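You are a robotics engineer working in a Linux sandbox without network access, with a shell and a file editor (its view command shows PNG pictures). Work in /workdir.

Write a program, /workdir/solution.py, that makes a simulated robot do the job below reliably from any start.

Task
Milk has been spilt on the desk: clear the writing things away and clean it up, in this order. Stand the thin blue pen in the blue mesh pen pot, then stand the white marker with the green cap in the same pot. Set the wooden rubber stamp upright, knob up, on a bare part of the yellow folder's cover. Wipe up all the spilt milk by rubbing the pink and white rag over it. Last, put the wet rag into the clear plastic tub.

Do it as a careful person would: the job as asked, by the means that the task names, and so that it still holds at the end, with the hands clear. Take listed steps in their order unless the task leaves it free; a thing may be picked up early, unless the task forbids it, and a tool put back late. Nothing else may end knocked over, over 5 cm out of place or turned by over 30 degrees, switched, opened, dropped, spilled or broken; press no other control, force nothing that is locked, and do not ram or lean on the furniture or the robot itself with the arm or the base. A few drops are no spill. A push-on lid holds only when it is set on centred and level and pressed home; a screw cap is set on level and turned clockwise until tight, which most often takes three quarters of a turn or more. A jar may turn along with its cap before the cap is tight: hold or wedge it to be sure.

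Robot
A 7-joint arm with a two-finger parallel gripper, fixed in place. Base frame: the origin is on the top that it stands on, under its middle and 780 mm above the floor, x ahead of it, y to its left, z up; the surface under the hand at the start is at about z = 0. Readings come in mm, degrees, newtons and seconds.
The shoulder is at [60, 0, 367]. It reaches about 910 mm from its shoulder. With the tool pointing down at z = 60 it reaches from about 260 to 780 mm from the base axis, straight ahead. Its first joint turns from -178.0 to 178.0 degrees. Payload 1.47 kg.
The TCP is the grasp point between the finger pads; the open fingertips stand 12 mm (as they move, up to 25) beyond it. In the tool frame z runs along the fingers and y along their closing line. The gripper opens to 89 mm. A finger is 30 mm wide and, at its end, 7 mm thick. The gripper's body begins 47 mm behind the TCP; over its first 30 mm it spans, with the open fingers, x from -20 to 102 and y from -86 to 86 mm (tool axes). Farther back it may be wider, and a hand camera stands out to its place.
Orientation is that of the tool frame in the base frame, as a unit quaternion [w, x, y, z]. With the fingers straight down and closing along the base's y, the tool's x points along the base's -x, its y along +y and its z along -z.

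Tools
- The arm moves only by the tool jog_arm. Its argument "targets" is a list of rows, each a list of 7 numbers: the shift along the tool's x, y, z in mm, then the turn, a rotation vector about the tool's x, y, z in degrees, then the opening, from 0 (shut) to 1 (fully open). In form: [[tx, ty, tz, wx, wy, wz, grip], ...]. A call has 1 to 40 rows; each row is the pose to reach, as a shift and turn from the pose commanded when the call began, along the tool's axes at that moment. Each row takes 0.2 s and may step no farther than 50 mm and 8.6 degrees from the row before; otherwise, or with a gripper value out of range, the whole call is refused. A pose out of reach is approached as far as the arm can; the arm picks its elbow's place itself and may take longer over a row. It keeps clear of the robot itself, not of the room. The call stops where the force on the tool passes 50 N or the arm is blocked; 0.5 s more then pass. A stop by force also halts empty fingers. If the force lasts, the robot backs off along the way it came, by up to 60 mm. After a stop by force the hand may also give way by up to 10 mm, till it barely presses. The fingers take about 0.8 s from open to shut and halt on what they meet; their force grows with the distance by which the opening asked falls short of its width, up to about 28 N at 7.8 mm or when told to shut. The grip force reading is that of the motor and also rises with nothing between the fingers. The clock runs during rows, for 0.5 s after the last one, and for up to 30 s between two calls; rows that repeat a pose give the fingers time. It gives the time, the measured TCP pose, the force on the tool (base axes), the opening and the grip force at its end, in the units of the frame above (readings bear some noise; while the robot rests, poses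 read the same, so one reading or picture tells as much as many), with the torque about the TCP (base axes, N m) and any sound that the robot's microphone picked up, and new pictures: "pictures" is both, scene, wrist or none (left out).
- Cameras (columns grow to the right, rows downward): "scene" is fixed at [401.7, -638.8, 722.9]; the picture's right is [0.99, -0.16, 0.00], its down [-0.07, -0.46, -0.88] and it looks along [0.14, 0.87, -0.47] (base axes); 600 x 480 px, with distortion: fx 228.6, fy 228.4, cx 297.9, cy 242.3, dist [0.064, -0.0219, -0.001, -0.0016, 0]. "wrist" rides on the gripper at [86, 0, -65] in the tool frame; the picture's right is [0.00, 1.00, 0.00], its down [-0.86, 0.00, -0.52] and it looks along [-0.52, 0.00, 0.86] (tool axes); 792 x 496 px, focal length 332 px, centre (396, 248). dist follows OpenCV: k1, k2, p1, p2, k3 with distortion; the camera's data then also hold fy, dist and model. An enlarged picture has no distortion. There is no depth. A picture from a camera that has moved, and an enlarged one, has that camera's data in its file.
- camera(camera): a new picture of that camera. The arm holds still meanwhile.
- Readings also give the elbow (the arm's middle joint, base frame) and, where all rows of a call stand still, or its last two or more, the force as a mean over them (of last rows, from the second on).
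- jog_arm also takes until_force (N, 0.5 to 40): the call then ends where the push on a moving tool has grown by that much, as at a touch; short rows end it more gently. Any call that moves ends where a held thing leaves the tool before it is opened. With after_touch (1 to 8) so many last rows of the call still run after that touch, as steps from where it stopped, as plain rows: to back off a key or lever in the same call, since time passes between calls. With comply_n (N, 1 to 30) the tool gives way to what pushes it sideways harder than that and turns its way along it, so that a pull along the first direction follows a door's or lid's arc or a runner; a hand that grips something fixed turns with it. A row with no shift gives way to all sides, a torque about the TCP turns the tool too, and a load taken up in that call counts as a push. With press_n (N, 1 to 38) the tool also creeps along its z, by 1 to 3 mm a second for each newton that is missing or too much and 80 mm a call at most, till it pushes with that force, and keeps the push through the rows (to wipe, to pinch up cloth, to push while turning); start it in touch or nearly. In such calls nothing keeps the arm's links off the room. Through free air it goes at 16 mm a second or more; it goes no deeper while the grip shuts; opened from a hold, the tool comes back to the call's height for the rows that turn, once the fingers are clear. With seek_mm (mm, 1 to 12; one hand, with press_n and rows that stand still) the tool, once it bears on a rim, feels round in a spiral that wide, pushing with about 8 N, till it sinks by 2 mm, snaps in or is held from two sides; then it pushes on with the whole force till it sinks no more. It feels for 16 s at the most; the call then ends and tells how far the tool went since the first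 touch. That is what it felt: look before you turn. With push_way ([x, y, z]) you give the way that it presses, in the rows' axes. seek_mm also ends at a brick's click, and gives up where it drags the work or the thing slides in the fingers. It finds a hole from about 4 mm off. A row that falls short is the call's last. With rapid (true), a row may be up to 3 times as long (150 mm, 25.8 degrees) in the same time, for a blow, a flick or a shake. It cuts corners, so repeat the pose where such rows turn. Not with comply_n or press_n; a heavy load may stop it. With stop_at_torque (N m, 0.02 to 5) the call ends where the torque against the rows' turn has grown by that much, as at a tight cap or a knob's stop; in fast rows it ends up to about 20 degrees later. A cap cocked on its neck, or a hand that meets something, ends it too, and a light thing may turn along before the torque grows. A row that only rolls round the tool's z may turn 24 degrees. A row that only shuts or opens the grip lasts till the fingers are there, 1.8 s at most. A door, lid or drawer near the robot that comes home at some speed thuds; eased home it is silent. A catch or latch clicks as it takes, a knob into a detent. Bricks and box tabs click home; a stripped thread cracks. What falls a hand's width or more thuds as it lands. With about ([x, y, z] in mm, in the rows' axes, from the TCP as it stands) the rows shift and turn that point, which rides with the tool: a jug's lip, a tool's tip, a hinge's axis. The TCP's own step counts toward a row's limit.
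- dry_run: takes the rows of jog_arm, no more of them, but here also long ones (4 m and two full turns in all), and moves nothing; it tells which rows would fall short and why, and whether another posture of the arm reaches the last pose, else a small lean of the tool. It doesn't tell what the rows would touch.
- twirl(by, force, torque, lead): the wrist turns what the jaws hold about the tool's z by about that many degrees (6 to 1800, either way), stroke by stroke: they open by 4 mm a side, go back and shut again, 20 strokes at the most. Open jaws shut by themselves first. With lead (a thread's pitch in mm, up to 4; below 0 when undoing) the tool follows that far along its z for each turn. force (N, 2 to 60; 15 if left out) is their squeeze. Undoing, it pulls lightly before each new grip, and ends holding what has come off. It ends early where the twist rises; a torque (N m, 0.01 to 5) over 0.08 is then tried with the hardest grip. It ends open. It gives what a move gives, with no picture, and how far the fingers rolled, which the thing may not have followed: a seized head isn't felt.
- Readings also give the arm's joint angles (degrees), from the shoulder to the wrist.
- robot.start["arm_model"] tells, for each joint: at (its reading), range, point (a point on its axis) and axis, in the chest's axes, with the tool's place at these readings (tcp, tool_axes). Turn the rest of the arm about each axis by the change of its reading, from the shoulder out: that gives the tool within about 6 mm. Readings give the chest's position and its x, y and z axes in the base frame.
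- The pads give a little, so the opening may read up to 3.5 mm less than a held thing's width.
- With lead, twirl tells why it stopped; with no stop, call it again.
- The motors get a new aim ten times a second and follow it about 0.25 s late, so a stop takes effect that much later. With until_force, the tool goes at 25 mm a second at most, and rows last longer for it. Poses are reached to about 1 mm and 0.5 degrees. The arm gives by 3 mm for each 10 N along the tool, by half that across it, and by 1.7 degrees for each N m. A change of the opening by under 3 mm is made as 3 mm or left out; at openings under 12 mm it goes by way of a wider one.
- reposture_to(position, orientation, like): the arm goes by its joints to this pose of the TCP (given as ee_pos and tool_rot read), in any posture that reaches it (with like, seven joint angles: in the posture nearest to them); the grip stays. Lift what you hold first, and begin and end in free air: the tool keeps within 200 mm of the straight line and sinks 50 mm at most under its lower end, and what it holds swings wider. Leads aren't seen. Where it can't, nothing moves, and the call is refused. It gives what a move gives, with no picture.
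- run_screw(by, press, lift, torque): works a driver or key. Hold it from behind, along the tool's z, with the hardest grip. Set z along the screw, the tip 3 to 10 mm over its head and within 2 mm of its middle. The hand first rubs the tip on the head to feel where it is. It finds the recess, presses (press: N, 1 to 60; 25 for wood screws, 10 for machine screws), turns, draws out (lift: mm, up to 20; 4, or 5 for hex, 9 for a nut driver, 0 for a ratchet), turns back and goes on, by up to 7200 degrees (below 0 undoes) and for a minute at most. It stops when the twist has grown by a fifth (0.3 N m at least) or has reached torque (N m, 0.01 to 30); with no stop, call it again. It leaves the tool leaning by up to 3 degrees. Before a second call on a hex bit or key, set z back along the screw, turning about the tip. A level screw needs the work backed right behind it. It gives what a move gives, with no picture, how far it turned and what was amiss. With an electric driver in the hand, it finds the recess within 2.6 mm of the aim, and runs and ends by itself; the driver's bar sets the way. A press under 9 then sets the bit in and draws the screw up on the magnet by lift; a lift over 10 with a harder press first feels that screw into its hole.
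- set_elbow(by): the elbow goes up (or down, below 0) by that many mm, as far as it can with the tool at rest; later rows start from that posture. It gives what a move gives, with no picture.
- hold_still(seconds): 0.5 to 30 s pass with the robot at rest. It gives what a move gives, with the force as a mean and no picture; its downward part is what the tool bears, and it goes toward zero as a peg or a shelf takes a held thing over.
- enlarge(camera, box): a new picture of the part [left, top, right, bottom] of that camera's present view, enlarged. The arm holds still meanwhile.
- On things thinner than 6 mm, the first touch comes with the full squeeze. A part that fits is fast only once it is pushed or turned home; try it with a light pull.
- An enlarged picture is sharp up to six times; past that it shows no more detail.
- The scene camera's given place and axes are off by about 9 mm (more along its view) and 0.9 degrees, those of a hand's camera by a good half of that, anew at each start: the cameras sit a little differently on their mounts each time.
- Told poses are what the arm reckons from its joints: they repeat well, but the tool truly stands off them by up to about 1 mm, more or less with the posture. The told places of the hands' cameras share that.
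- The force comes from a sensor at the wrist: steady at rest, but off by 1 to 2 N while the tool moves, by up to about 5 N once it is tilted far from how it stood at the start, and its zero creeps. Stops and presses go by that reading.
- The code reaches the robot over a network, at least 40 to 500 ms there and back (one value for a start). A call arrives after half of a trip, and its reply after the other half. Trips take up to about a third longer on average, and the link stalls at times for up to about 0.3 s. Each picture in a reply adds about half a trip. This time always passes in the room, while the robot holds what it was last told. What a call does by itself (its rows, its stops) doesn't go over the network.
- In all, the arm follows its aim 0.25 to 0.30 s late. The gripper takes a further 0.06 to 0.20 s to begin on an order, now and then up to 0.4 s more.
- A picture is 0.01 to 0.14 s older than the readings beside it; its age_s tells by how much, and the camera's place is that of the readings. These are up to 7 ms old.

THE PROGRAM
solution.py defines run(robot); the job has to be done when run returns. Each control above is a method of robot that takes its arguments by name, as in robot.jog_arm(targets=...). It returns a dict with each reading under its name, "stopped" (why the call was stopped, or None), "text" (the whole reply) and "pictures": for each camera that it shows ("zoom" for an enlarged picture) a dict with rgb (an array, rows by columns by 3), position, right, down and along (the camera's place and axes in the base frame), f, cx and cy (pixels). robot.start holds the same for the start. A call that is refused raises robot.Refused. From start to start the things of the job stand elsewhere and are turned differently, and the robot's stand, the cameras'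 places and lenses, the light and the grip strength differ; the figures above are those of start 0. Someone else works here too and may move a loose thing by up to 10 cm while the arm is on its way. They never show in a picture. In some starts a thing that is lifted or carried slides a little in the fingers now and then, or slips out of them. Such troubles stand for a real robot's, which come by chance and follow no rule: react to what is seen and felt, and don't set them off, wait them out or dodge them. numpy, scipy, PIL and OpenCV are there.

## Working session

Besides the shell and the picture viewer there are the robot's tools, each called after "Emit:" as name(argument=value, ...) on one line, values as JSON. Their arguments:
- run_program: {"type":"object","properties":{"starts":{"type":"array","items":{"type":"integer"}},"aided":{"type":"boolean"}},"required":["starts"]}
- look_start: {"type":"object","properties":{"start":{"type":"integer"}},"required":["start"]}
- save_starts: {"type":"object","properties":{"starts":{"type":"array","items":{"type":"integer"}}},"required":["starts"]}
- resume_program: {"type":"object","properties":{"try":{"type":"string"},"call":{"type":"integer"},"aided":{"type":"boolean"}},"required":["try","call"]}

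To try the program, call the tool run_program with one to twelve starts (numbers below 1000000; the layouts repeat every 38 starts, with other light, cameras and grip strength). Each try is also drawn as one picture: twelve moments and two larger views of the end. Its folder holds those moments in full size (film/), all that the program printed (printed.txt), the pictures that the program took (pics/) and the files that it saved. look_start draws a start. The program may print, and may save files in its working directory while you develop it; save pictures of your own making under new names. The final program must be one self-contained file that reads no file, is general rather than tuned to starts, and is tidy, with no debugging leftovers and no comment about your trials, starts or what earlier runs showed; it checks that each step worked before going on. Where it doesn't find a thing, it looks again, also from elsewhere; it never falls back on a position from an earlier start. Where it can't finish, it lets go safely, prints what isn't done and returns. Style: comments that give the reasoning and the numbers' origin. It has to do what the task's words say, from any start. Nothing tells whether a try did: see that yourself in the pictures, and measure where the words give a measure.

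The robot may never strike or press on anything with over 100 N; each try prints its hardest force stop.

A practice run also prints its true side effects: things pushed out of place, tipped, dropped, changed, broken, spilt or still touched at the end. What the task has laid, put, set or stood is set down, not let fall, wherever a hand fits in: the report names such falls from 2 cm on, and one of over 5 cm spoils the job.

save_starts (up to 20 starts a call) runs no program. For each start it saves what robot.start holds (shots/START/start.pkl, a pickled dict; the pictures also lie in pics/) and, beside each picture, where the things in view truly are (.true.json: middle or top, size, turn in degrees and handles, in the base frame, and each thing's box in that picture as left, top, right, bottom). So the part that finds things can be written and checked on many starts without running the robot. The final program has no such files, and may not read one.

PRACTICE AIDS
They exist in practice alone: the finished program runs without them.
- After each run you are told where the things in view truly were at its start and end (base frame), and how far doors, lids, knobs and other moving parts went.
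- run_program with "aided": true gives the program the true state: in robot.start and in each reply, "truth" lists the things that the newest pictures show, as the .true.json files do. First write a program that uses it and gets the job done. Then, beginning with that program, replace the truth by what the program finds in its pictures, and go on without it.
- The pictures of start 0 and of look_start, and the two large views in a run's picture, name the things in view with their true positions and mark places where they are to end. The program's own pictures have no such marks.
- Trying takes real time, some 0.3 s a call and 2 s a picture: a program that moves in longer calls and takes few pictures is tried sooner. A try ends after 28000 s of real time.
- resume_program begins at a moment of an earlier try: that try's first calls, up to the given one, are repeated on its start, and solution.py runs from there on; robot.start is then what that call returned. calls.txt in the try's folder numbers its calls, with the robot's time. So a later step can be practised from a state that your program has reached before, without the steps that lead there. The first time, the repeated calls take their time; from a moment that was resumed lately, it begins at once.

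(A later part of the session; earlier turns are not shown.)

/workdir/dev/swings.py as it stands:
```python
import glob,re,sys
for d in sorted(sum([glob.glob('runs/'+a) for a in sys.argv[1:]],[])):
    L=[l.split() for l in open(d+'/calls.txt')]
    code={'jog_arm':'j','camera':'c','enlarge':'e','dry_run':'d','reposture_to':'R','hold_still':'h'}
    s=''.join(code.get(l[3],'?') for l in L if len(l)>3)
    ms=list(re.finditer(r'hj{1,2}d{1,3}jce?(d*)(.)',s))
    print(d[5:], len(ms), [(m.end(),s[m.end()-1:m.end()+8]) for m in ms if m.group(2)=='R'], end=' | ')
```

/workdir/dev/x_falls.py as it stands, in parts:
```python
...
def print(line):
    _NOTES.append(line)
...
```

Emit:
run_program(starts=[5102,5103,5104,5105,5106,5107,5108,5109,5110,5111])

```text
start 5102: the program ran to its end; ended at 591 s after 314 calls; force stops 0; side effects: none; picture: runs/062_start5102/film.png
truly, at the start (base frame, mm): pen middle [516.0, -602.0, 5.0], turned -22.0 degrees; pen pot middle [393.0, -408.0, 49.0], turned 31.0 degrees; marker pen middle [495.0, -328.0, 9.0], turned -96.0 degrees; rubber stamp middle [296.0, -380.0, 39.0], turned -142.0 degrees; yellow folder middle [653.0, -129.0, 25.0], turned -39.0 degrees; pink rag middle [732.0, -422.0, 8.0], its own corners [[628.0, -434.0, 1.0], [748.0, -486.0, 1.0], [840.0, -421.0, 5.0], [733.0, -313.0, 1.0]], 46% lying open; clear tub middle [368.0, -269.0, 30.0], turned -45.0 degrees; computer power button middle [652.0, 63.0, 235.0], slid to -0.0 (shut 0.0, open 2.0); top paper sheet middle [583.0, -104.0, 26.0], its own corners [[440.0, -124.0, 14.0], [593.0, -247.0, 16.0], [725.0, -83.0, 37.0], [573.0, 40.0, 35.0]], 100% lying open; bottom paper sheet middle [583.0, -105.0, 25.0], its own corners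 [[440.0, -120.0, 14.0], [588.0, -249.0, 15.0], [726.0, -90.0, 36.0], [579.0, 39.0, 35.0]], 100% lying open; middle paper sheet middle [583.0, -102.0, 26.0], its own corners [[441.0, -127.0, 14.0], [597.0, -245.0, 17.0], [725.0, -77.0, 37.0], [569.0, 41.0, 35.0]], 100% lying open; video lead middle [533.0, -98.0, 4.0]; lower blue folder cover middle [627.0, -168.0, 16.0], turned to -0.0 degrees (shut 0.0, open 178.0); upper blue folder cover middle [633.0, -153.0, 21.0], turned to -0.0 degrees (shut 0.0, open 178.0); lower blue folder middle [627.0, -169.0, 14.0], turned -41.0 degrees; upper blue folder middle [632.0, -153.0, 19.0], turned -41.0 degrees
truly, at the end (base frame, mm): pen middle [376.0, -414.0, 65.0], turned 91.0 degrees; pen pot middle [393.0, -408.0, 49.0], turned 31.0 degrees; marker pen middle [385.0, -403.0, 65.0], turned -160.0 degrees; rubber stamp middle [699.0, -250.0, 62.0], turned -98.0 degrees; yellow folder middle [653.0, -129.0, 25.0], turned -39.0 degrees; pink rag middle [364.0, -281.0, 23.0], its own corners [[370.0, -298.0, 24.0], [330.0, -260.0, 5.0], [359.0, -247.0, 6.0], [323.0, -257.0, 22.0]], 15% lying open; clear tub middle [368.0, -269.0, 30.0], turned -45.0 degrees; near power lead middle [341.0, -7.0, 6.0]; near lead plug middle [372.0, -6.0, 20.0], turned 80.0 degrees; crumpled plastic bag middle [359.0, -11.0, 4.0], its own corners [[225.0, 0.0, 7.0], [365.0, -126.0, 0.0], [492.0, -26.0, 1.0], [350.0, 114.0, 0.0]], 80% lying open; video lead middle [533.0, -98.0, 4.0]; near lead connector middle [379.0, 52.0, 9.0], turned -129.0 degrees; near video lead plug middle [464.0, 13.0, 8.0], turned -143.0 degrees; top paper sheet middle [583.0, -104.0, 26.0], its own corners [[440.0, -124.0, 14.0], [593.0, -247.0, 16.0], [725.0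, -83.0, 37.0], [573.0, 40.0, 36.0]], 100% lying open; bottom paper sheet middle [583.0, -106.0, 25.0], its own corners [[440.0, -121.0, 14.0], [587.0, -249.0, 15.0], [726.0, -91.0, 36.0], [579.0, 38.0, 35.0]], 100% lying open; middle paper sheet middle [583.0, -102.0, 26.0], its own corners [[441.0, -127.0, 14.0], [597.0, -246.0, 17.0], [725.0, -77.0, 37.0], [569.0, 41.0, 35.0]], 100% lying open
truly, parts that move: computer power button slides from 0 (shut) to 2 (open) mm: -0 at the start, -0 to -0 on the way, -0 at the end; lower blue folder cover turns from 0 (shut) to 178 (open) degrees: -0 at the start, -0 to -0 on the way, -0 at the end; upper blue folder cover turns from 0 (shut) to 178 (open) degrees: -0 at the start, -0 to -0 on the way, -0 at the end; yellow folder cover turns from 0 (shut) to 178 (open) degrees: -0 at the start, -0 to -0 on the way, -0 at the end; left key slides from 0 (shut) to 3 (open) mm: -0 at the start, -0 to -0 on the way, -0 at the end; down key slides from 0 (shut) to 3 (open) mm: -0 at the start, -0 to -0 on the way, -0 at the end; right ctrl key slides from 0 (shut) to 3 (open) mm: -0 at the start, -0 to 0.7 on the way, 0 at the end; right shift key slides from 0 (shut) to 3 (open) mm: -0 at the start, -0 to -0 on the way, -0 at the end
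Trying again: the pen is no longer where it was
The job is done.

start 5103: the program ran to its end; ended at 504 s after 288 calls; force stops 0; side effects: none; picture: runs/062_start5103/film.png
truly, at the start (base frame, mm): pen middle [664.0, -119.0, 5.0], turned -8.0 degrees; pen pot middle [523.0, -95.0, 49.0], turned -176.0 degrees; marker pen middle [626.0, 48.0, 9.0], turned -32.0 degrees; rubber stamp middle [205.0, 108.0, 39.0], turned -23.0 degrees; yellow folder middle [553.0, 370.0, 25.0], turned 6.0 degrees; pink rag middle [817.0, 219.0, 8.0], its own corners [[751.0, 137.0, 1.0], [873.0, 185.0, 1.0], [892.0, 296.0, 5.0], [740.0, 297.0, 1.0]], 46% lying open; clear tub middle [364.0, -45.0, 30.0], turned 156.0 degrees; computer case middle [275.0, 544.0, 145.0], turned -5.0 degrees; document wallet middle [250.0, 750.0, 474.0], turned -3.0 degrees; document wallet middle [254.0, 750.0, 482.0], turned 0.0 degrees; document wallet middle [258.0, 750.0, 490.0], turned 3.0 degrees; far lead connector middle [351.0, 349.0, 9.0], turned -92.0 degrees; far lead plug middle [325.0, 429.0, 20.0], turned 150.0 degrees; middle paper sheet middle [485.0, 340.0, 26.0], its own corners [[402.0, 222.0, 14.0], [596.0, 248.0, 17.0], [567.0, 458.0, 37.0], [373.0, 431.0, 35.0]], 100% lying open; top paper sheet middle [485.0, 339.0, 26.0], its own corners [[399.0, 224.0, 14.0], [594.0, 244.0, 16.0], [572.0, 454.0, 37.0], [377.0, 433.0, 35.0]], 100% lying open; bottom paper sheet middle [487.0, 338.0, 25.0], its own corners [[396.0, 226.0, 14.0], [592.0, 239.0, 15.0], [578.0, 450.0, 36.0], [382.0, 436.0, 35.0]], 100% lying open
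truly, at the end (base frame, mm): pen middle [502.0, -111.0, 74.0], turned 31.0 degrees; pen pot middle [523.0, -95.0, 49.0], turned -175.0 degrees; marker pen middle [524.0, -107.0, 68.0], turned -89.0 degrees; rubber stamp middle [679.0, 309.0, 61.0], turned -136.0 degrees; yellow folder middle [553.0, 370.0, 25.0], turned 6.0 degrees; pink rag middle [350.0, -56.0, 22.0], its own corners [[391.0, -62.0, 6.0], [379.0, -62.0, 5.0], [360.0, -12.0, 5.0], [319.0, -70.0, 5.0]], 14% lying open; clear tub middle [364.0, -45.0, 30.0], turned 156.0 degrees; near power lead middle [246.0, 236.0, 6.0]; near lead plug middle [267.0, 259.0, 20.0], turned 125.0 degrees; crumpled plastic bag middle [262.0, 246.0, 4.0], its own corners [[159.0, 159.0, 7.0], [348.0, 169.0, 0.0], [366.0, 330.0, 1.0], [166.0, 328.0, 0.0]], 80% lying open; video lead middle [446.0, 307.0, 4.0]; near lead connector middle [232.0, 304.0, 9.0], turned -84.0 degrees; near video lead plug middle [319.0, 337.0, 8.0], turned -98.0 degrees; top paper sheet middle [485.0, 339.0, 26.0], its own corners [[399.0, 224.0, 14.0], [594.0, 244.0, 16.0], [572.0, 454.0, 37.0], [377.0, 433.0, 36.0]], 100% lying open; bottom paper sheet middle [487.0, 337.0, 25.0], its own corners [[396.0, 226.0, 14.0], [592.0, 239.0, 15.0], [578.0, 449.0, 36.0], [382.0, 436.0, 35.0]], 100% lying open; middle paper sheet middle [484.0, 340.0, 26.0], its own corners [[402.0, 222.0, 14.0], [596.0, 249.0, 17.0], [567.0, 458.0, 37.0], [373.0, 431.0, 35.0]], 100% lying open
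truly, parts that move: right monitor screen turns from 0 (shut) to 16 (open) degrees: -0 at the start, -0 to -0 on the way, -0 at the end; computer power button slides from 0 (shut) to 2 (open) mm: -0 at the start, -0 to -0 on the way, -0 at the end; lower blue folder cover turns from 0 (shut) to 178 (open) degrees: -0 at the start, -0 to -0 on the way, -0 at the end; upper blue folder cover turns from 0 (shut) to 178 (open) degrees: -0 at the start, -0 to -0 on the way, -0 at the end; yellow folder cover turns from 0 (shut) to 178 (open) degrees: -0 at the start, -0 to -0 on the way, -0 at the end; right ctrl key slides from 0 (shut) to 3 (open) mm: -0 at the start, -0 to 0.1 on the way, 0.1 at the end; left key slides from 0 (shut) to 3 (open) mm: -0 at the start, -0 to -0 on the way, -0 at the end; down key slides from 0 (shut) to 3 (open) mm: -0 at the start, -0 to -0 on the way, -0 at the end
The job is done.

start 5104: the program ran to its end; ended at 591 s after 377 calls; force stops 0; side effects: none; picture: runs/062_start5104/film.png
truly, at the start (base frame, mm): pen middle [843.0, -79.0, 5.0], turned 14.0 degrees; pen pot middle [679.0, 15.0, 49.0], turned -65.0 degrees; marker pen middle [656.0, 133.0, 9.0], turned -150.0 degrees; rubber stamp middle [376.0, 13.0, 39.0], turned 99.0 degrees; yellow folder middle [603.0, 370.0, 25.0], turned 6.0 degrees; pink rag middle [867.0, 219.0, 8.0], its own corners [[801.0, 137.0, 1.0], [923.0, 185.0, 1.0], [942.0, 296.0, 5.0], [790.0, 297.0, 1.0]], 46% lying open; clear tub middle [500.0, 70.0, 30.0], turned 0.0 degrees
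truly, at the end (base frame, mm): pen middle [681.0, -10.0, 73.0], turned 105.0 degrees; pen pot middle [679.0, 15.0, 49.0], turned -65.0 degrees; marker pen middle [674.0, 13.0, 65.0], turned -138.0 degrees; rubber stamp middle [718.0, 311.0, 61.0], turned 67.0 degrees; yellow folder middle [603.0, 370.0, 25.0], turned 6.0 degrees; pink rag middle [491.0, 74.0, 20.0], its own corners [[501.0, 118.0, 5.0], [482.0, 71.0, 5.0], [532.0, 56.0, 5.0], [524.0, 107.0, 5.0]], 17% lying open; clear tub middle [500.0, 70.0, 30.0], turned 0.0 degrees; near power lead middle [296.0, 236.0, 6.0]; near lead plug middle [317.0, 259.0, 20.0], turned 125.0 degrees; crumpled plastic bag middle [312.0, 246.0, 4.0], its own corners [[209.0, 159.0, 7.0], [398.0, 169.0, 0.0], [416.0, 330.0, 1.0], [216.0, 328.0, 0.0]], 80% lying open; near lead connector middle [282.0, 304.0, 9.0], turned -84.0 degrees; small bubble wrap scrap middle [255.0, 315.0, 18.0], its own corners [[240.0, 261.0, 10.0], [308.0, 296.0, 29.0], [269.0, 368.0, 7.0], [202.0, 331.0, 3.0]], 95% lying open; near video lead plug middle [369.0, 337.0, 8.0], turned -98.0 degrees; video lead middle [496.0, 307.0, 4.0]; far lead connector middle [401.0, 349.0, 9.0], turned -92.0 degrees; top paper sheet middle [535.0, 339.0, 26.0], its own corners [[449.0, 224.0, 14.0], [644.0, 244.0, 16.0], [622.0, 454.0, 37.0], [427.0, 433.0, 36.0]], 100% lying open
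truly, parts that move: computer power button slides from 0 (shut) to 2 (open) mm: -0 at the start, -0 to -0 on the way, -0 at the end; lower blue folder cover turns from 0 (shut) to 178 (open) degrees: -0 at the start, -0 to -0 on the way, -0 at the end; upper blue folder cover turns from 0 (shut) to 178 (open) degrees: -0 at the start, -0 to -0 on the way, -0 at the end; yellow folder cover turns from 0 (shut) to 178 (open) degrees: -0 at the start, -0 to -0 on the way, -0 at the end; number pad zero key slides from 0 (shut) to 3 (open) mm: -0 at the start, -0 to -0 on the way, -0 at the end; left key slides from 0 (shut) to 3 (open) mm: -0 at the start, -0 to -0 on the way, -0 at the end; down key slides from 0 (shut) to 3 (open) mm: -0 at the start, -0 to -0 on the way, -0 at the end; right monitor screen turns from 0 (shut) to 16 (open) degrees: -0 at the start, -0 to -0 on the way, -0 at the end
Trying again: the arm was stopped: stopped in row 4: the held thing left the tool; the commanded pose is now the measured one
Trying again: the arm was stopped: stopped in row 4: the held thing left the tool; the commanded pose is now the measured one
The job is done.

start 5105: the program ran to its end; ended at 597 s after 320 calls; force stops 0; side effects: none; picture: runs/062_start5105/film.png
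truly, at the start (base frame, mm): pen middle [759.0, -83.0, 5.0], turned 62.0 degrees; pen pot middle [605.0, 15.0, 49.0], turned 17.0 degrees; marker pen middle [591.0, 130.0, 9.0], turned 27.0 degrees; rubber stamp middle [240.0, -99.0, 39.0], turned 160.0 degrees; yellow folder middle [603.0, 370.0, 25.0], turned 6.0 degrees; pink rag middle [867.0, 219.0, 8.0], its own corners [[801.0, 137.0, 1.0], [923.0, 185.0, 1.0], [942.0, 296.0, 5.0], [790.0, 297.0, 1.0]], 46% lying open; clear tub middle [398.0, 71.0, 30.0], turned 103.0 degrees; near lead plug middle [317.0, 259.0, 20.0], turned 125.0 degrees; near power lead middle [296.0, 236.0, 6.0]; crumpled plastic bag middle [312.0, 246.0, 4.0], its own corners [[209.0, 159.0, 7.0], [398.0, 169.0, 0.0], [416.0, 330.0, 1.0], [216.0, 328.0, 0.0]], 80% lying open; near lead connector middle [282.0, 304.0, 9.0], turned -84.0 degrees; near video lead plug middle [369.0, 337.0, 8.0], turned -98.0 degrees; small bubble wrap scrap middle [255.0, 315.0, 18.0], its own corners [[240.0, 261.0, 10.0], [308.0, 296.0, 29.0], [269.0, 368.0, 7.0], [202.0, 331.0, 3.0]], 95% lying open; video lead middle [496.0, 307.0, 4.0]; top paper sheet middle [535.0, 339.0, 26.0], its own corners [[449.0, 224.0, 14.0], [644.0, 244.0, 16.0], [622.0, 454.0, 37.0], [427.0, 433.0, 35.0]], 100% lying open; middle paper sheet middle [535.0, 340.0, 26.0], its own corners [[452.0, 222.0, 14.0], [646.0, 248.0, 17.0], [617.0, 458.0, 37.0], [423.0, 431.0, 35.0]], 100% lying open
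truly, at the end (base frame, mm): pen middle [620.0, 16.0, 63.0], turned -141.0 degrees; pen pot middle [610.0, 19.0, 49.0], turned 12.0 degrees; marker pen middle [606.0, 27.0, 72.0], turned -106.0 degrees; rubber stamp middle [701.0, 316.0, 62.0], turned 142.0 degrees; yellow folder middle [603.0, 370.0, 25.0], turned 6.0 degrees; pink rag middle [379.0, 79.0, 22.0], its own corners [[372.0, 49.0, 5.0], [407.0, 57.0, 5.0], [364.0, 106.0, 5.0], [374.0, 107.0, 11.0]], 14% lying open; clear tub middle [398.0, 71.0, 30.0], turned 103.0 degrees; near power lead middle [296.0, 236.0, 6.0]; near lead plug middle [317.0, 259.0, 20.0], turned 125.0 degrees; crumpled plastic bag middle [312.0, 246.0, 4.0], its own corners [[209.0, 159.0, 7.0], [398.0, 169.0, 0.0], [416.0, 330.0, 1.0], [216.0, 328.0, 0.0]], 80% lying open; near lead connector middle [282.0, 304.0, 9.0], turned -84.0 degrees; small bubble wrap scrap middle [255.0, 315.0, 18.0], its own corners [[240.0, 261.0, 10.0], [308.0, 296.0, 29.0], [269.0, 368.0, 7.0], [202.0, 331.0, 3.0]], 95% lying open; near video lead plug middle [369.0, 337.0, 8.0], turned -98.0 degrees; video lead middle [496.0, 307.0, 4.0]; far lead connector middle [401.0, 349.0, 9.0], turned -92.0 degrees; top paper sheet middle [535.0, 339.0, 26.0], its own corners [[449.0, 224.0, 14.0], [644.0, 244.0, 16.0], [622.0, 454.0, 37.0], [427.0, 433.0, 35.0]], 100% lying open
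truly, parts that move: computer power button slides from 0 (shut) to 2 (open) mm: -0 at the start, -0 to -0 on the way, -0 at the end; lower blue folder cover turns from 0 (shut) to 178 (open) degrees: -0 at the start, -0 to -0 on the way, -0 at the end; upper blue folder cover turns from 0 (shut) to 178 (open) degrees: -0 at the start, -0 to -0 on the way, -0 at the end; yellow folder cover turns from 0 (shut) to 178 (open) degrees: -0 at the start, -0 to -0 on the way, -0 at the end; left key slides from 0 (shut) to 3 (open) mm: -0 at the start, -0 to -0 on the way, -0 at the end; down key slides from 0 (shut) to 3 (open) mm: -0 at the start, -0 to -0 on the way, -0 at the end; right monitor screen turns from 0 (shut) to 16 (open) degrees: -0 at the start, -0 to -0 on the way, -0 at the end; right ctrl key slides from 0 (shut) to 3 (open) mm: 0 at the start, 0 to 0 on the way, 0 at the end
Trying again: the pen isn't seen where it belongs
The job is done.

start 5106: the program ran to its end; ended at 473 s after 280 calls; force stops 0; side effects: none; picture: runs/062_start5106/film.png
truly, at the start (base frame, mm): pen middle [759.0, -103.0, 5.0], turned 13.0 degrees; pen pot middle [583.0, -53.0, 49.0], turned 30.0 degrees; marker pen middle [638.0, 123.0, 9.0], turned -145.0 degrees; rubber stamp middle [333.0, 17.0, 39.0], turned -107.0 degrees; yellow folder middle [603.0, 370.0, 25.0], turned 6.0 degrees; pink rag middle [867.0, 219.0, 8.0], its own corners [[801.0, 137.0, 1.0], [923.0, 185.0, 1.0], [942.0, 296.0, 5.0], [790.0, 297.0, 1.0]], 46% lying open; clear tub middle [451.0, 29.0, 30.0], turned -177.0 degrees
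truly, at the end (base frame, mm): pen middle [572.0, -76.0, 73.0], turned 53.0 degrees; pen pot middle [583.0, -53.0, 49.0], turned 30.0 degrees; marker pen middle [583.0, -58.0, 65.0], turned -91.0 degrees; rubber stamp middle [696.0, 309.0, 61.0], turned -116.0 degrees; yellow folder middle [603.0, 370.0, 25.0], turned 6.0 degrees; pink rag middle [450.0, 32.0, 20.0], its own corners [[408.0, 38.0, 5.0], [431.0, -4.0, 5.0], [463.0, 36.0, 5.0], [474.0, 62.0, 5.0]], 18% lying open; clear tub middle [451.0, 29.0, 30.0], turned -177.0 degrees; near power lead middle [296.0, 236.0, 6.0]; near lead plug middle [317.0, 259.0, 20.0], turned 125.0 degrees; crumpled plastic bag middle [312.0, 246.0, 4.0], its own corners [[209.0, 159.0, 7.0], [398.0, 169.0, 0.0], [416.0, 330.0, 1.0], [216.0, 328.0, 0.0]], 80% lying open; near lead connector middle [282.0, 304.0, 9.0], turned -84.0 degrees; small bubble wrap scrap middle [255.0, 315.0, 18.0], its own corners [[240.0, 261.0, 10.0], [308.0, 296.0, 29.0], [269.0, 368.0, 7.0], [202.0, 331.0, 3.0]], 95% lying open; near video lead plug middle [369.0, 337.0, 8.0], turned -98.0 degrees; video lead middle [496.0, 307.0, 4.0]; far lead connector middle [401.0, 349.0, 9.0], turned -92.0 degrees; top paper sheet middle [536.0, 339.0, 26.0], its own corners [[449.0, 224.0, 14.0], [644.0, 244.0, 16.0], [622.0, 454.0, 37.0], [427.0, 433.0, 35.0]], 100% lying open
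truly, parts that move: computer power button slides from 0 (shut) to 2 (open) mm: -0 at the start, -0 to -0 on the way, -0 at the end; lower blue folder cover turns from 0 (shut) to 178 (open) degrees: -0 at the start, -0 to -0 on the way, -0 at the end; upper blue folder cover turns from 0 (shut) to 178 (open) degrees: -0 at the start, -0 to -0 on the way, -0 at the end; yellow folder cover turns from 0 (shut) to 178 (open) degrees: -0 at the start, -0 to -0 on the way, -0 at the end; left key slides from 0 (shut) to 3 (open) mm: -0 at the start, -0 to -0 on the way, -0 at the end; down key slides from 0 (shut) to 3 (open) mm: -0 at the start, -0 to -0 on the way, -0 at the end; right ctrl key slides from 0 (shut) to 3 (open) mm: 0 at the start, 0 to 0 on the way, 0 at the end; right shift key slides from 0 (shut) to 3 (open) mm: -0 at the start, -0 to -0 on the way, -0 at the end
The job is done.

start 5107: the program ran to its end; ended at 589 s after 324 calls; force stops 0; side effects: none; picture: runs/062_start5107/film.png
truly, at the start (base frame, mm): pen middle [738.0, -109.0, 5.0], turned -20.0 degrees; pen pot middle [597.0, 0.0, 49.0], turned -172.0 degrees; marker pen middle [580.0, 75.0, 9.0], turned 175.0 degrees; rubber stamp middle [369.0, -62.0, 39.0], turned -57.0 degrees; yellow folder middle [553.0, 370.0, 25.0], turned 6.0 degrees; pink rag middle [817.0, 219.0, 8.0], its own corners [[751.0, 137.0, 1.0], [873.0, 185.0, 1.0], [892.0, 296.0, 5.0], [740.0, 297.0, 1.0]], 46% lying open; clear tub middle [396.0, 76.0, 30.0], turned -84.0 degrees
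truly, at the end (base frame, mm): pen middle [597.0, -16.0, 67.0], turned 112.0 degrees; pen pot middle [597.0, 0.0, 49.0], turned -172.0 degrees; marker pen middle [586.0, -3.0, 66.0], turned -107.0 degrees; rubber stamp middle [665.0, 319.0, 62.0], turned 39.0 degrees; yellow folder middle [553.0, 370.0, 25.0], turned 6.0 degrees; pink rag middle [369.0, 78.0, 24.0], its own corners [[358.0, 71.0, 7.0], [385.0, 52.0, 5.0], [367.0, 93.0, 7.0], [343.0, 87.0, 5.0]], 13% lying open; clear tub middle [396.0, 76.0, 30.0], turned -84.0 degrees; near power lead middle [246.0, 236.0, 6.0]; near lead plug middle [267.0, 259.0, 20.0], turned 125.0 degrees; crumpled plastic bag middle [262.0, 246.0, 4.0], its own corners [[159.0, 159.0, 7.0], [348.0, 169.0, 0.0], [366.0, 330.0, 1.0], [166.0, 328.0, 0.0]], 80% lying open; video lead middle [446.0, 307.0, 4.0]; near lead connector middle [232.0, 304.0, 9.0], turned -84.0 degrees; near video lead plug middle [319.0, 337.0, 8.0], turned -98.0 degrees; top paper sheet middle [485.0, 339.0, 26.0], its own corners [[399.0, 224.0, 14.0], [594.0, 244.0, 16.0], [572.0, 454.0, 37.0], [377.0, 433.0, 35.0]], 100% lying open; bottom paper sheet middle [487.0, 338.0, 25.0], its own corners [[396.0, 226.0, 14.0], [592.0, 239.0, 15.0], [578.0, 450.0, 36.0], [382.0, 436.0, 35.0]], 100% lying open; middle paper sheet middle [485.0, 340.0, 26.0], its own corners [[402.0, 222.0, 14.0], [596.0, 248.0, 17.0], [567.0, 458.0, 37.0], [373.0, 431.0, 35.0]], 100% lying open
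truly, parts that move: computer power button slides from 0 (shut) to 2 (open) mm: -0 at the start, -0 to -0 on the way, -0 at the end; lower blue folder cover turns from 0 (shut) to 178 (open) degrees: -0 at the start, -0 to -0 on the way, -0 at the end; upper blue folder cover turns from 0 (shut) to 178 (open) degrees: -0 at the start, -0 to -0 on the way, -0 at the end; yellow folder cover turns from 0 (shut) to 178 (open) degrees: -0 at the start, -0 to -0 on the way, -0 at the end; left key slides from 0 (shut) to 3 (open) mm: -0 at the start, -0 to -0 on the way, -0 at the end; down key slides from 0 (shut) to 3 (open) mm: -0 at the start, -0 to -0 on the way, -0 at the end; right monitor screen turns from 0 (shut) to 16 (open) degrees: -0 at the start, -0 to -0 on the way, -0 at the end; enter key slides from 0 (shut) to 3 (open) mm: -0 at the start, -0 to -0 on the way, -0 at the end
Trying again: the arm was stopped: stopped in row 4: the held thing left the tool; the commanded pose is now the measured one
The job is done.

start 5108: the program ran to its end; ended at 506 s after 274 calls; force stops 0; side effects: none; picture: runs/062_start5108/film.png
truly, at the start (base frame, mm): pen middle [702.0, -39.0, 5.0], turned 11.0 degrees; pen pot middle [491.0, -77.0, 49.0], turned 20.0 degrees; marker pen middle [625.0, 134.0, 9.0], turned -22.0 degrees; rubber stamp middle [198.0, 29.0, 39.0], turned 30.0 degrees; yellow folder middle [553.0, 370.0, 25.0], turned 6.0 degrees; pink rag middle [817.0, 219.0, 8.0], its own corners [[751.0, 137.0, 1.0], [873.0, 185.0, 1.0], [892.0, 296.0, 5.0], [740.0, 297.0, 1.0]], 46% lying open; clear tub middle [450.0, 70.0, 30.0], turned 0.0 degrees
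truly, at the end (base frame, mm): pen middle [481.0, -91.0, 68.0], turned 64.0 degrees; pen pot middle [491.0, -77.0, 49.0], turned 20.0 degrees; marker pen middle [496.0, -81.0, 66.0], turned -79.0 degrees; rubber stamp middle [679.0, 313.0, 61.0], turned -172.0 degrees; yellow folder middle [553.0, 370.0, 25.0], turned 6.0 degrees; pink rag middle [451.0, 63.0, 24.0], its own corners [[490.0, 37.0, 5.0], [476.0, 69.0, 5.0], [434.0, 97.0, 5.0], [410.0, 58.0, 6.0]], 18% lying open; clear tub middle [450.0, 70.0, 30.0], turned 0.0 degrees; near power lead middle [246.0, 236.0, 6.0]; near lead plug middle [267.0, 259.0, 20.0], turned 125.0 degrees; crumpled plastic bag middle [262.0, 246.0, 4.0], its own corners [[159.0, 159.0, 7.0], [348.0, 169.0, 0.0], [366.0, 330.0, 1.0], [166.0, 328.0, 0.0]], 80% lying open; video lead middle [446.0, 307.0, 4.0]; near lead connector middle [232.0, 304.0, 9.0], turned -84.0 degrees; near video lead plug middle [319.0, 337.0, 8.0], turned -98.0 degrees; top paper sheet middle [485.0, 339.0, 26.0], its own corners [[399.0, 224.0, 14.0], [594.0, 244.0, 16.0], [572.0, 454.0, 37.0], [377.0, 433.0, 36.0]], 100% lying open; bottom paper sheet middle [487.0, 338.0, 25.0], its own corners [[396.0, 226.0, 14.0], [592.0, 239.0, 15.0], [578.0, 449.0, 36.0], [382.0, 436.0, 35.0]], 100% lying open; middle paper sheet middle [485.0, 340.0, 26.0], its own corners [[402.0, 222.0, 14.0], [596.0, 249.0, 17.0], [567.0, 458.0, 37.0], [373.0, 431.0, 35.0]], 100% lying open
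truly, parts that move: computer power button slides from 0 (shut) to 2 (open) mm: -0 at the start, -0 to -0 on the way, -0 at the end; lower blue folder cover turns from 0 (shut) to 178 (open) degrees: -0 at the start, -0 to -0 on the way, -0 at the end; upper blue folder cover turns from 0 (shut) to 178 (open) degrees: -0 at the start, -0 to -0 on the way, -0 at the end; yellow folder cover turns from 0 (shut) to 178 (open) degrees: -0 at the start, -0 to -0 on the way, -0 at the end; left key slides from 0 (shut) to 3 (open) mm: -0 at the start, -0 to -0 on the way, -0 at the end; down key slides from 0 (shut) to 3 (open) mm: -0 at the start, -0 to -0 on the way, -0 at the end; number pad zero key slides from 0 (shut) to 3 (open) mm: -0 at the start, -0 to -0 on the way, -0 at the end; right monitor screen turns from 0 (shut) to 16 (open) degrees: -0 at the start, -0 to -0 on the way, -0 at the end
The job is done.

start 5109: the program ran to its end; ended at 547 s after 287 calls; force stops 0; side effects: none; picture: runs/062_start5109/film.png
truly, at the start (base frame, mm): pen middle [710.0, -85.0, 5.0], turned -174.0 degrees; pen pot middle [606.0, -8.0, 49.0], turned -90.0 degrees; marker pen middle [612.0, 72.0, 9.0], turned -167.0 degrees; rubber stamp middle [229.0, 1.0, 39.0], turned 122.0 degrees; yellow folder middle [553.0, 370.0, 25.0], turned 6.0 degrees; pink rag middle [817.0, 219.0, 8.0], its own corners [[751.0, 137.0, 1.0], [873.0, 185.0, 1.0], [892.0, 296.0, 5.0], [740.0, 297.0, 1.0]], 46% lying open; clear tub middle [426.0, 49.0, 30.0], turned -10.0 degrees
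truly, at the end (base frame, mm): pen middle [610.0, -28.0, 70.0], turned 109.0 degrees; pen pot middle [606.0, -8.0, 49.0], turned -89.0 degrees; marker pen middle [597.0, -12.0, 65.0], turned -104.0 degrees; rubber stamp middle [651.0, 311.0, 61.0], turned -16.0 degrees; yellow folder middle [553.0, 370.0, 25.0], turned 6.0 degrees; pink rag middle [424.0, 32.0, 24.0], its own corners [[440.0, 11.0, 21.0], [450.0, 35.0, 5.0], [394.0, 33.0, 11.0], [378.0, 48.0, 7.0]], 13% lying open; clear tub middle [426.0, 49.0, 30.0], turned -10.0 degrees; near power lead middle [246.0, 236.0, 6.0]; near lead plug middle [267.0, 259.0, 20.0], turned 125.0 degrees; crumpled plastic bag middle [262.0, 246.0, 4.0], its own corners [[159.0, 159.0, 7.0], [348.0, 169.0, 0.0], [366.0, 330.0, 1.0], [166.0, 328.0, 0.0]], 80% lying open; video lead middle [446.0, 307.0, 4.0]; near lead connector middle [232.0, 304.0, 9.0], turned -84.0 degrees; near video lead plug middle [319.0, 337.0, 8.0], turned -98.0 degrees; top paper sheet middle [485.0, 339.0, 26.0], its own corners [[399.0, 224.0, 14.0], [594.0, 244.0, 16.0], [572.0, 454.0, 37.0], [377.0, 433.0, 35.0]], 100% lying open; bottom paper sheet middle [487.0, 337.0, 25.0], its own corners [[396.0, 226.0, 14.0], [592.0, 239.0, 15.0], [578.0, 449.0, 36.0], [382.0, 436.0, 35.0]], 100% lying open; middle paper sheet middle [484.0, 340.0, 26.0], its own corners [[402.0, 222.0, 14.0], [596.0, 248.0, 17.0], [567.0, 457.0, 37.0], [373.0, 431.0, 35.0]], 100% lying open
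truly, parts that move: computer power button slides from 0 (shut) to 2 (open) mm: -0 at the start, -0 to -0 on the way, -0 at the end; lower blue folder cover turns from 0 (shut) to 178 (open) degrees: -0 at the start, -0 to -0 on the way, -0 at the end; upper blue folder cover turns from 0 (shut) to 178 (open) degrees: -0 at the start, -0 to -0 on the way, -0 at the end; yellow folder cover turns from 0 (shut) to 178 (open) degrees: -0 at the start, -0 to -0 on the way, -0 at the end; number pad zero key slides from 0 (shut) to 3 (open) mm: -0 at the start, -0 to -0 on the way, -0 at the end; down key slides from 0 (shut) to 3 (open) mm: -0 at the start, -0 to -0 on the way, -0 at the end; left key slides from 0 (shut) to 3 (open) mm: -0 at the start, -0 to -0 on the way, -0 at the end; right ctrl key slides from 0 (shut) to 3 (open) mm: 0 at the start, 0 to 0 on the way, 0 at the end
The job is done.

start 5110: the program ran to its end; ended at 675 s after 398 calls; force stops 0; side effects: none; picture: runs/062_start5110/film.png
truly, at the start (base frame, mm): pen middle [684.0, -102.0, 5.0], turned 159.0 degrees; pen pot middle [488.0, -84.0, 49.0], turned -126.0 degrees; marker pen middle [593.0, 86.0, 9.0], turned 95.0 degrees; rubber stamp middle [197.0, -19.0, 39.0], turned 115.0 degrees; yellow folder middle [603.0, 370.0, 25.0], turned 6.0 degrees; pink rag middle [867.0, 219.0, 8.0], its own corners [[801.0, 137.0, 1.0], [923.0, 185.0, 1.0], [942.0, 296.0, 5.0], [790.0, 297.0, 1.0]], 46% lying open; clear tub middle [500.0, 70.0, 30.0], turned 0.0 degrees; near lead plug middle [317.0, 259.0, 20.0], turned 125.0 degrees; crumpled plastic bag middle [312.0, 246.0, 4.0], its own corners [[209.0, 159.0, 7.0], [398.0, 169.0, 0.0], [416.0, 330.0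, 1.0], [216.0, 328.0, 0.0]], 80% lying open; top paper sheet middle [535.0, 339.0, 26.0], its own corners [[449.0, 224.0, 14.0], [644.0, 244.0, 16.0], [622.0, 454.0, 37.0], [427.0, 433.0, 35.0]], 100% lying open; middle paper sheet middle [535.0, 340.0, 26.0], its own corners [[452.0, 222.0, 14.0], [646.0, 248.0, 17.0], [617.0, 458.0, 37.0], [423.0, 431.0, 35.0]], 100% lying open; near power lead middle [296.0, 236.0, 6.0]; bottom paper sheet middle [537.0, 338.0, 25.0], its own corners [[446.0, 226.0, 14.0], [642.0, 239.0, 15.0], [628.0, 450.0, 36.0], [432.0, 436.0, 35.0]], 100% lying open; video lead middle [496.0, 307.0, 4.0]; near video lead plug middle [369.0, 337.0, 8.0], turned -98.0 degrees; far lead connector middle [401.0, 349.0, 9.0], turned -92.0 degrees
truly, at the end (base frame, mm): pen middle [474.0, -100.0, 70.0], turned 68.0 degrees; pen pot middle [488.0, -84.0, 49.0], turned -126.0 degrees; marker pen middle [484.0, -89.0, 71.0], turned 22.0 degrees; rubber stamp middle [719.0, 317.0, 62.0], turned 85.0 degrees; yellow folder middle [603.0, 370.0, 25.0], turned 6.0 degrees; pink rag middle [497.0, 62.0, 21.0], its own corners [[536.0, 32.0, 8.0], [528.0, 26.0, 5.0], [481.0, 67.0, 5.0], [473.0, 34.0, 5.0]], 17% lying open; clear tub middle [500.0, 70.0, 30.0], turned 0.0 degrees; near power lead middle [296.0, 236.0, 6.0]; near lead plug middle [317.0, 259.0, 20.0], turned 125.0 degrees; crumpled plastic bag middle [312.0, 246.0, 4.0], its own corners [[208.0, 159.0, 6.0], [399.0, 169.0, 0.0], [416.0, 330.0, 1.0], [216.0, 328.0, 0.0]], 81% lying open; near lead connector middle [282.0, 304.0, 9.0], turned -84.0 degrees; small bubble wrap scrap middle [255.0, 315.0, 18.0], its own corners [[240.0, 261.0, 10.0], [308.0, 296.0, 29.0], [269.0, 367.0,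 7.0], [201.0, 330.0, 3.0]], 95% lying open; near video lead plug middle [369.0, 337.0, 8.0], turned -98.0 degrees; video lead middle [496.0, 307.0, 4.0]; far lead connector middle [401.0, 349.0, 9.0], turned -92.0 degrees; top paper sheet middle [536.0, 339.0, 26.0], its own corners [[449.0, 224.0, 14.0], [644.0, 244.0, 16.0], [622.0, 454.0, 37.0], [427.0, 433.0, 36.0]], 100% lying open
truly, parts that move: computer power button slides from 0 (shut) to 2 (open) mm: -0 at the start, -0 to -0 on the way, -0 at the end; lower blue folder cover turns from 0 (shut) to 178 (open) degrees: -0 at the start, -0 to -0 on the way, -0 at the end; upper blue folder cover turns from 0 (shut) to 178 (open) degrees: -0 at the start, -0 to -0 on the way, -0 at the end; yellow folder cover turns from 0 (shut) to 178 (open) degrees: -0 at the start, -0 to -0 on the way, -0 at the end; socket one switch turns from -11 (shut) to 11 (open) degrees: -11 at the start, -11 to -11 on the way, -11 at the end; down key slides from 0 (shut) to 3 (open) mm: -0 at the start, -0 to -0 on the way, -0 at the end; up key slides from 0 (shut) to 3 (open) mm: -0 at the start, -0 to -0 on the way, -0 at the end; left key slides from 0 (shut) to 3 (open) mm: -0 at the start, -0 to -0 on the way, -0 at the end
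Trying again: the arm was stopped: stopped in row 12: the held thing left the tool; the commanded pose is now the measured one
Trying again: the stamp can't be put down as it was held
Trying again: the arm was stopped: stopped in row 4: the held thing left the tool; the commanded pose is now the measured one
The job is done.

start 5111: the program ran to its end; ended at 520 s after 255 calls; force stops 0; side effects: none; picture: runs/062_start5111/film.png
truly, at the start (base frame, mm): pen middle [502.0, -589.0, 5.0], turned -40.0 degrees; pen pot middle [226.0, -353.0, 49.0], turned 49.0 degrees; marker pen middle [533.0, -378.0, 9.0], turned 133.0 degrees; rubber stamp middle [155.0, -184.0, 39.0], turned -118.0 degrees; yellow folder middle [653.0, -129.0, 25.0], turned -39.0 degrees; pink rag middle [732.0, -422.0, 8.0], its own corners [[628.0, -434.0, 1.0], [748.0, -486.0, 1.0], [840.0, -421.0, 5.0], [733.0, -313.0, 1.0]], 46% lying open; clear tub middle [359.0, -385.0, 30.0], turned -41.0 degrees; near lead plug middle [372.0, -6.0, 20.0], turned 80.0 degrees; near power lead middle [341.0, -7.0, 6.0]; crumpled plastic bag middle [359.0, -11.0, 4.0], its own corners [[225.0, 0.0, 7.0], [365.0, -126.0, 0.0], [492.0, -26.0, 1.0], [350.0, 114.0, 0.0]], 80% lying open; video lead middle [533.0, -98.0, 4.0]; top paper sheet middle [583.0, -104.0, 26.0], its own corners [[440.0, -124.0, 14.0], [593.0, -247.0, 16.0], [725.0, -83.0, 37.0], [573.0, 40.0, 35.0]], 100% lying open; bottom paper sheet middle [583.0, -105.0, 25.0], its own corners [[440.0, -120.0, 14.0], [588.0, -249.0, 15.0], [726.0, -90.0, 36.0], [579.0, 39.0, 35.0]], 100% lying open; middle paper sheet middle [583.0, -102.0, 26.0], its own corners [[441.0, -127.0, 14.0], [597.0, -245.0, 17.0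], [725.0, -77.0, 37.0], [569.0, 41.0, 35.0]], 100% lying open; lower blue folder cover middle [627.0, -168.0, 16.0], turned to -0.0 degrees (shut 0.0, open 178.0); lower blue folder middle [627.0, -169.0, 14.0], turned -41.0 degrees
truly, at the end (base frame, mm): pen middle [224.0, -356.0, 62.0], turned 49.0 degrees; pen pot middle [226.0, -353.0, 49.0], turned 49.0 degrees; marker pen middle [244.0, -362.0, 72.0], turned -127.0 degrees; rubber stamp middle [688.0, -248.0, 61.0], turned 3.0 degrees; yellow folder middle [653.0, -129.0, 25.0], turned -39.0 degrees; pink rag middle [349.0, -396.0, 25.0], its own corners [[367.0, -439.0, 14.0], [354.0, -415.0, 5.0], [355.0, -375.0, 5.0], [333.0, -385.0, 12.0]], 12% lying open; clear tub middle [359.0, -385.0, 30.0], turned -41.0 degrees; near power lead middle [341.0, -7.0, 6.0]; near lead plug middle [372.0, -6.0, 20.0], turned 80.0 degrees; crumpled plastic bag middle [359.0, -11.0, 4.0], its own corners [[225.0, 0.0, 7.0], [365.0, -126.0, 0.0], [492.0, -26.0, 1.0], [350.0, 114.0, 0.0]], 80% lying open; video lead middle [533.0, -98.0, 4.0]; near lead connector middle [379.0, 52.0, 9.0], turned -129.0 degrees; near video lead plug middle [464.0, 13.0, 8.0], turned -143.0 degrees; top paper sheet middle [583.0, -104.0, 26.0], its own corners [[440.0, -124.0, 14.0], [593.0, -247.0, 16.0], [725.0, -83.0, 37.0], [573.0, 40.0, 36.0]], 100% lying open; bottom paper sheet middle [583.0, -105.0, 25.0], its own corners [[440.0, -120.0, 14.0], [588.0, -249.0, 15.0], [726.0, -90.0, 36.0], [579.0, 39.0, 35.0]], 100% lying open; middle paper sheet middle [583.0, -102.0, 26.0], its own corners [[441.0, -127.0, 14.0], [597.0, -246.0, 17.0], [725.0, -77.0, 37.0], [569.0, 41.0, 35.0]], 100% lying open
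truly, parts that move: lower blue folder cover turns from 0 (shut) to 178 (open) degrees: -0 at the start, -0 to -0 on the way, -0 at the end; computer power button slides from 0 (shut) to 2 (open) mm: -0 at the start, -0 to -0 on the way, -0 at the end; upper blue folder cover turns from 0 (shut) to 178 (open) degrees: -0 at the start, -0 to -0 on the way, -0 at the end; yellow folder cover turns from 0 (shut) to 178 (open) degrees: -0 at the start, -0 to -0 on the way, -0 at the end; right ctrl key slides from 0 (shut) to 3 (open) mm: -0 at the start, -0 to 0.1 on the way, 0 at the end; left key slides from 0 (shut) to 3 (open) mm: -0 at the start, -0 to -0 on the way, -0 at the end; down key slides from 0 (shut) to 3 (open) mm: -0 at the start, -0 to -0 on the way, -0 at the end; right shift key slides from 0 (shut) to 3 (open) mm: -0 at the start, -0 to -0 on the way, -0 at the end
Trying again: the arm was stopped: stopped in row 27: the held thing left the tool; the commanded pose is now the measured one
The job is done.
```

```bash
cd /workdir; python dev/swings.py '062_*'; LAST=9 python dev/endcheck.py '062_*'
```

```text
062_start5102 3 [] | 062_start5103 3 [] | 062_start5104 3 [] | 062_start5105 3 [] | 062_start5106 3 [] | 062_start5107 3 [] | 062_start5108 3 [] | 062_start5109 3 [] | 062_start5110 5 [] | 062_start5111 3 [] | 
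```

View /workdir/tmp/b.png

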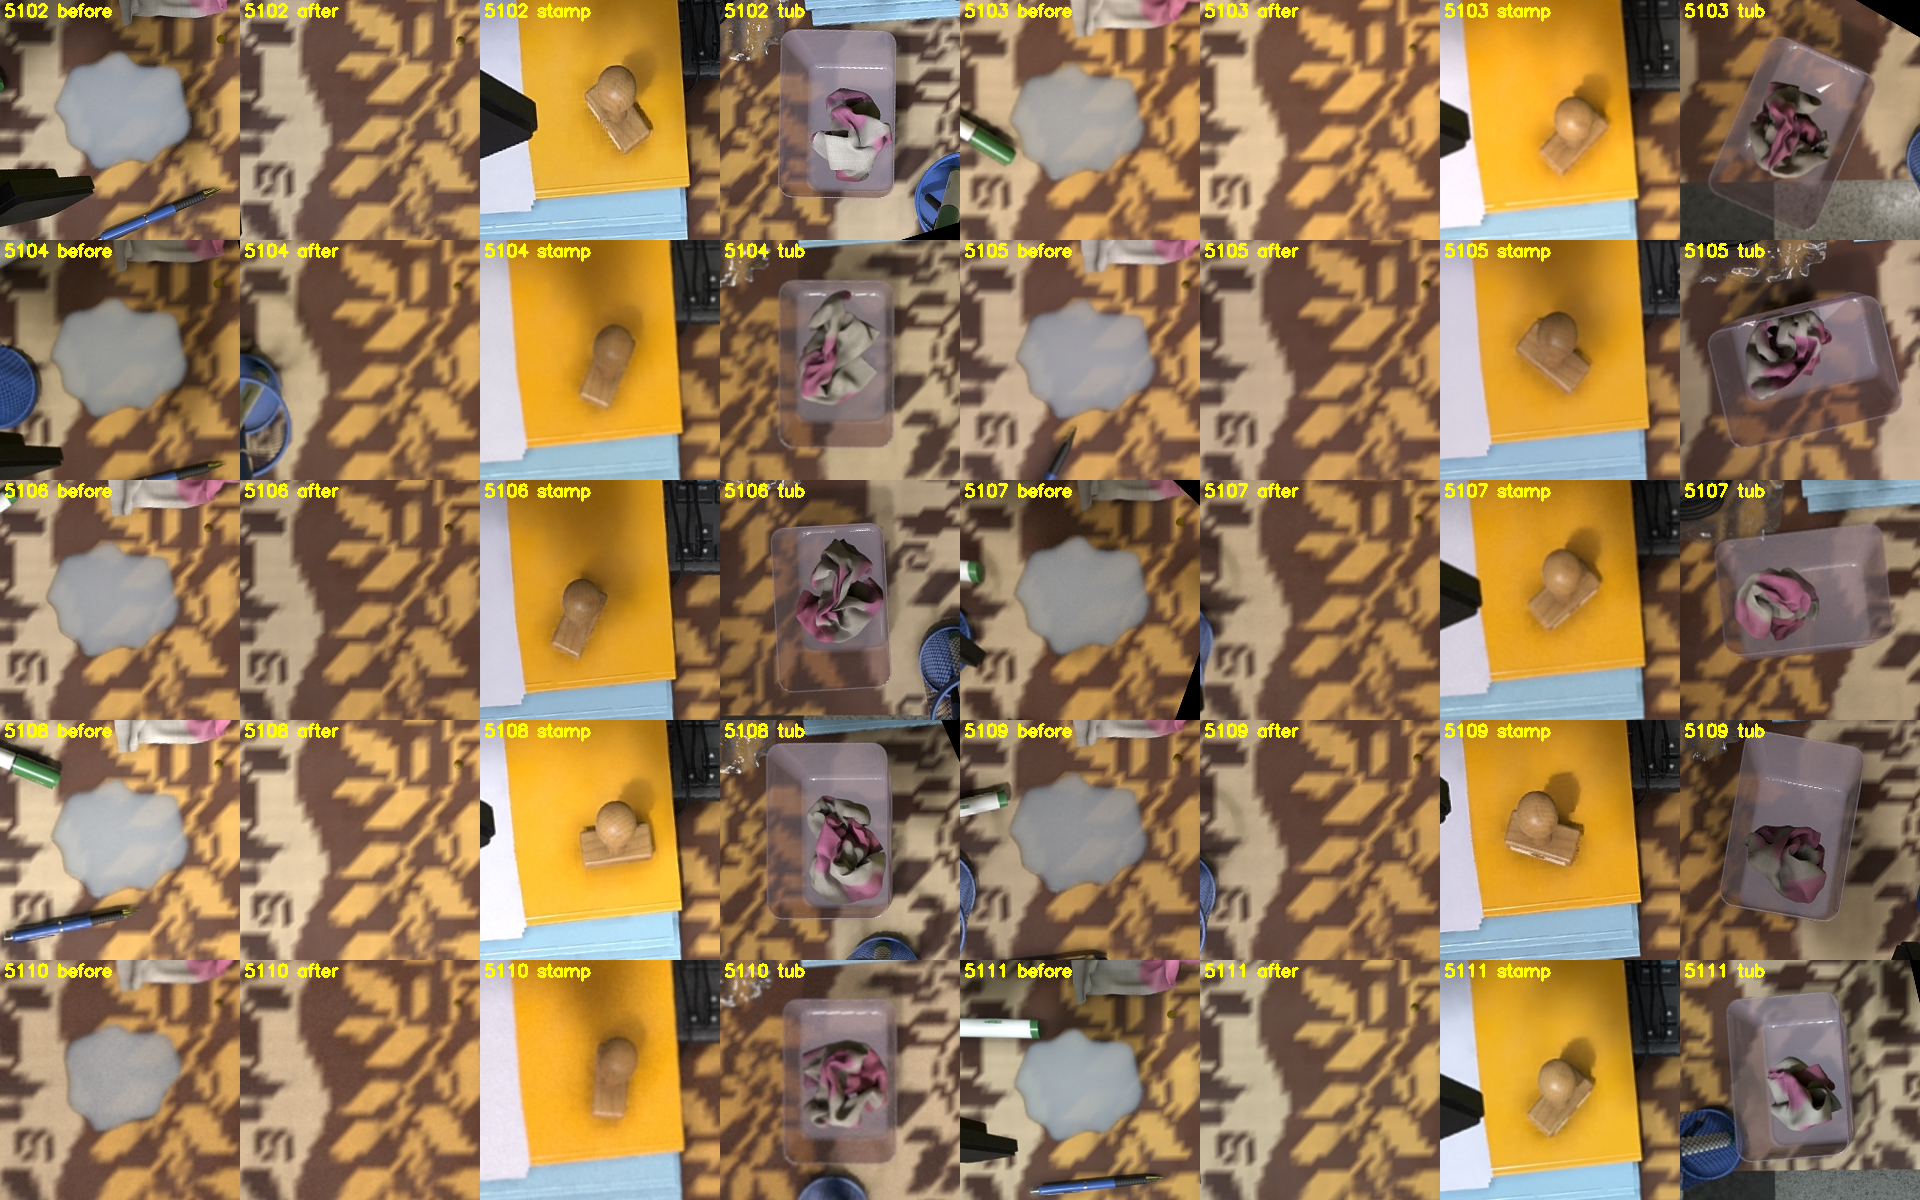

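```bash
cd /workdir; python - <<'EOF'
import glob,re
for n in (5111,5105):
    d=f'runs/062_start{n}'
    L=[l.split() for l in open(d+'/calls.txt')]
    code={'jog_arm':'j','camera':'c','enlarge':'e','dry_run':'d','reposture_to':'R','hold_still':'h'}
    s=''.join(code.get(l[3],'?') for l in L if len(l)>3)
    print(n); 
    for k in range(0,len(s),100): print(k+1, s[k:k+100])
    print(' '.join(f.split('/')[-1][:5] for f in sorted(glob.glob(d+'/pics/*.png'))[:60]))
EOF
```

```text
5111
1 cjRcRcRceRcRceRcRcejRdcejcehjjhjdjcedjjjRcRceRcRceRcRceRcRcRcjRdcejcehjjhjdjcedjcejjhjjjjjjjjjjjjjjj
101 jjjjhjhjejjjRcRcRcjRdcejcehjjhjdjcedjcejjhjjjjjjjjjjjjjjhjhjejjjRRcRcRcRcRcejRdcejcejcejjRcejhjjhced
201 jdjdjdjcedjdjdjdjjRcRcedjcejjjejjjRcRcRcRcRceRcRceRcRce
000_s 000_w 001_s 005_w 007_w 010_w 011_z 014_w 016_w 018_z 020_w 023_w 024_z 029_w 030_z 033_w 034_z 044_w 045_z 054_w 056_w 057_z 060_w 062_w 063_z 066_w 068_w 070_z 072_w 075_w 077_w 082_w 083_z 086_w 087_z 096_w 097_z 101_w 102_z 134_z 140_w 142_w 144_w 149_w 150_z 152_w 153_z 162_w 163_z 167_w 168_z 192_z 199_w 201_w 203_w 205_w 207_w 208_z 213_w 214_z
5105
1 cjRcRcRceRcRceRcRcejRdcejcehjjhjdjcedjcedjcejjhjjjjjjjjjjjjjjjjhjjjjjhjjjjjjjjjjjjjjjjjhjhjejjjRcRcR
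101 cjRcRceRcRceRcRcejRdcejcehjjhjdjcedjcejjhjjjjjjjjjjjjjjjjjhjhjejjjRcRcRcjRdcejcehjjhjdjcedjcejjhjjjj
201 jjjjjjjjjjjjjjjjjjjjjhjhjejjjRcRcRcRcRcejRdcejcejcejjRcejhjjhcedjdjdjdjcedjdjdjdjjRcRRcedjcejjjejjjR
301 cRcRcRcRceRcRceRcRce
000_s 000_w 001_s 005_w 007_w 009_w 010_z 013_w 016_w 017_z 019_w 022_w 023_z 028_w 029_z 032_w 033_z 043_w 044_z 048_w 049_z 054_w 055_z 115_z 121_w 123_w 125_w 129_w 131_w 132_z 135_w 137_w 138_z 140_w 142_w 143_z 148_w 149_z 151_w 152_z 161_w 162_z 166_w 167_z 195_z 201_w 203_w 205_w 209_w 210_z 213_w 214_z 222_w 223_z 227_w 228_z 264_z 269_w 271_w 273_w
```

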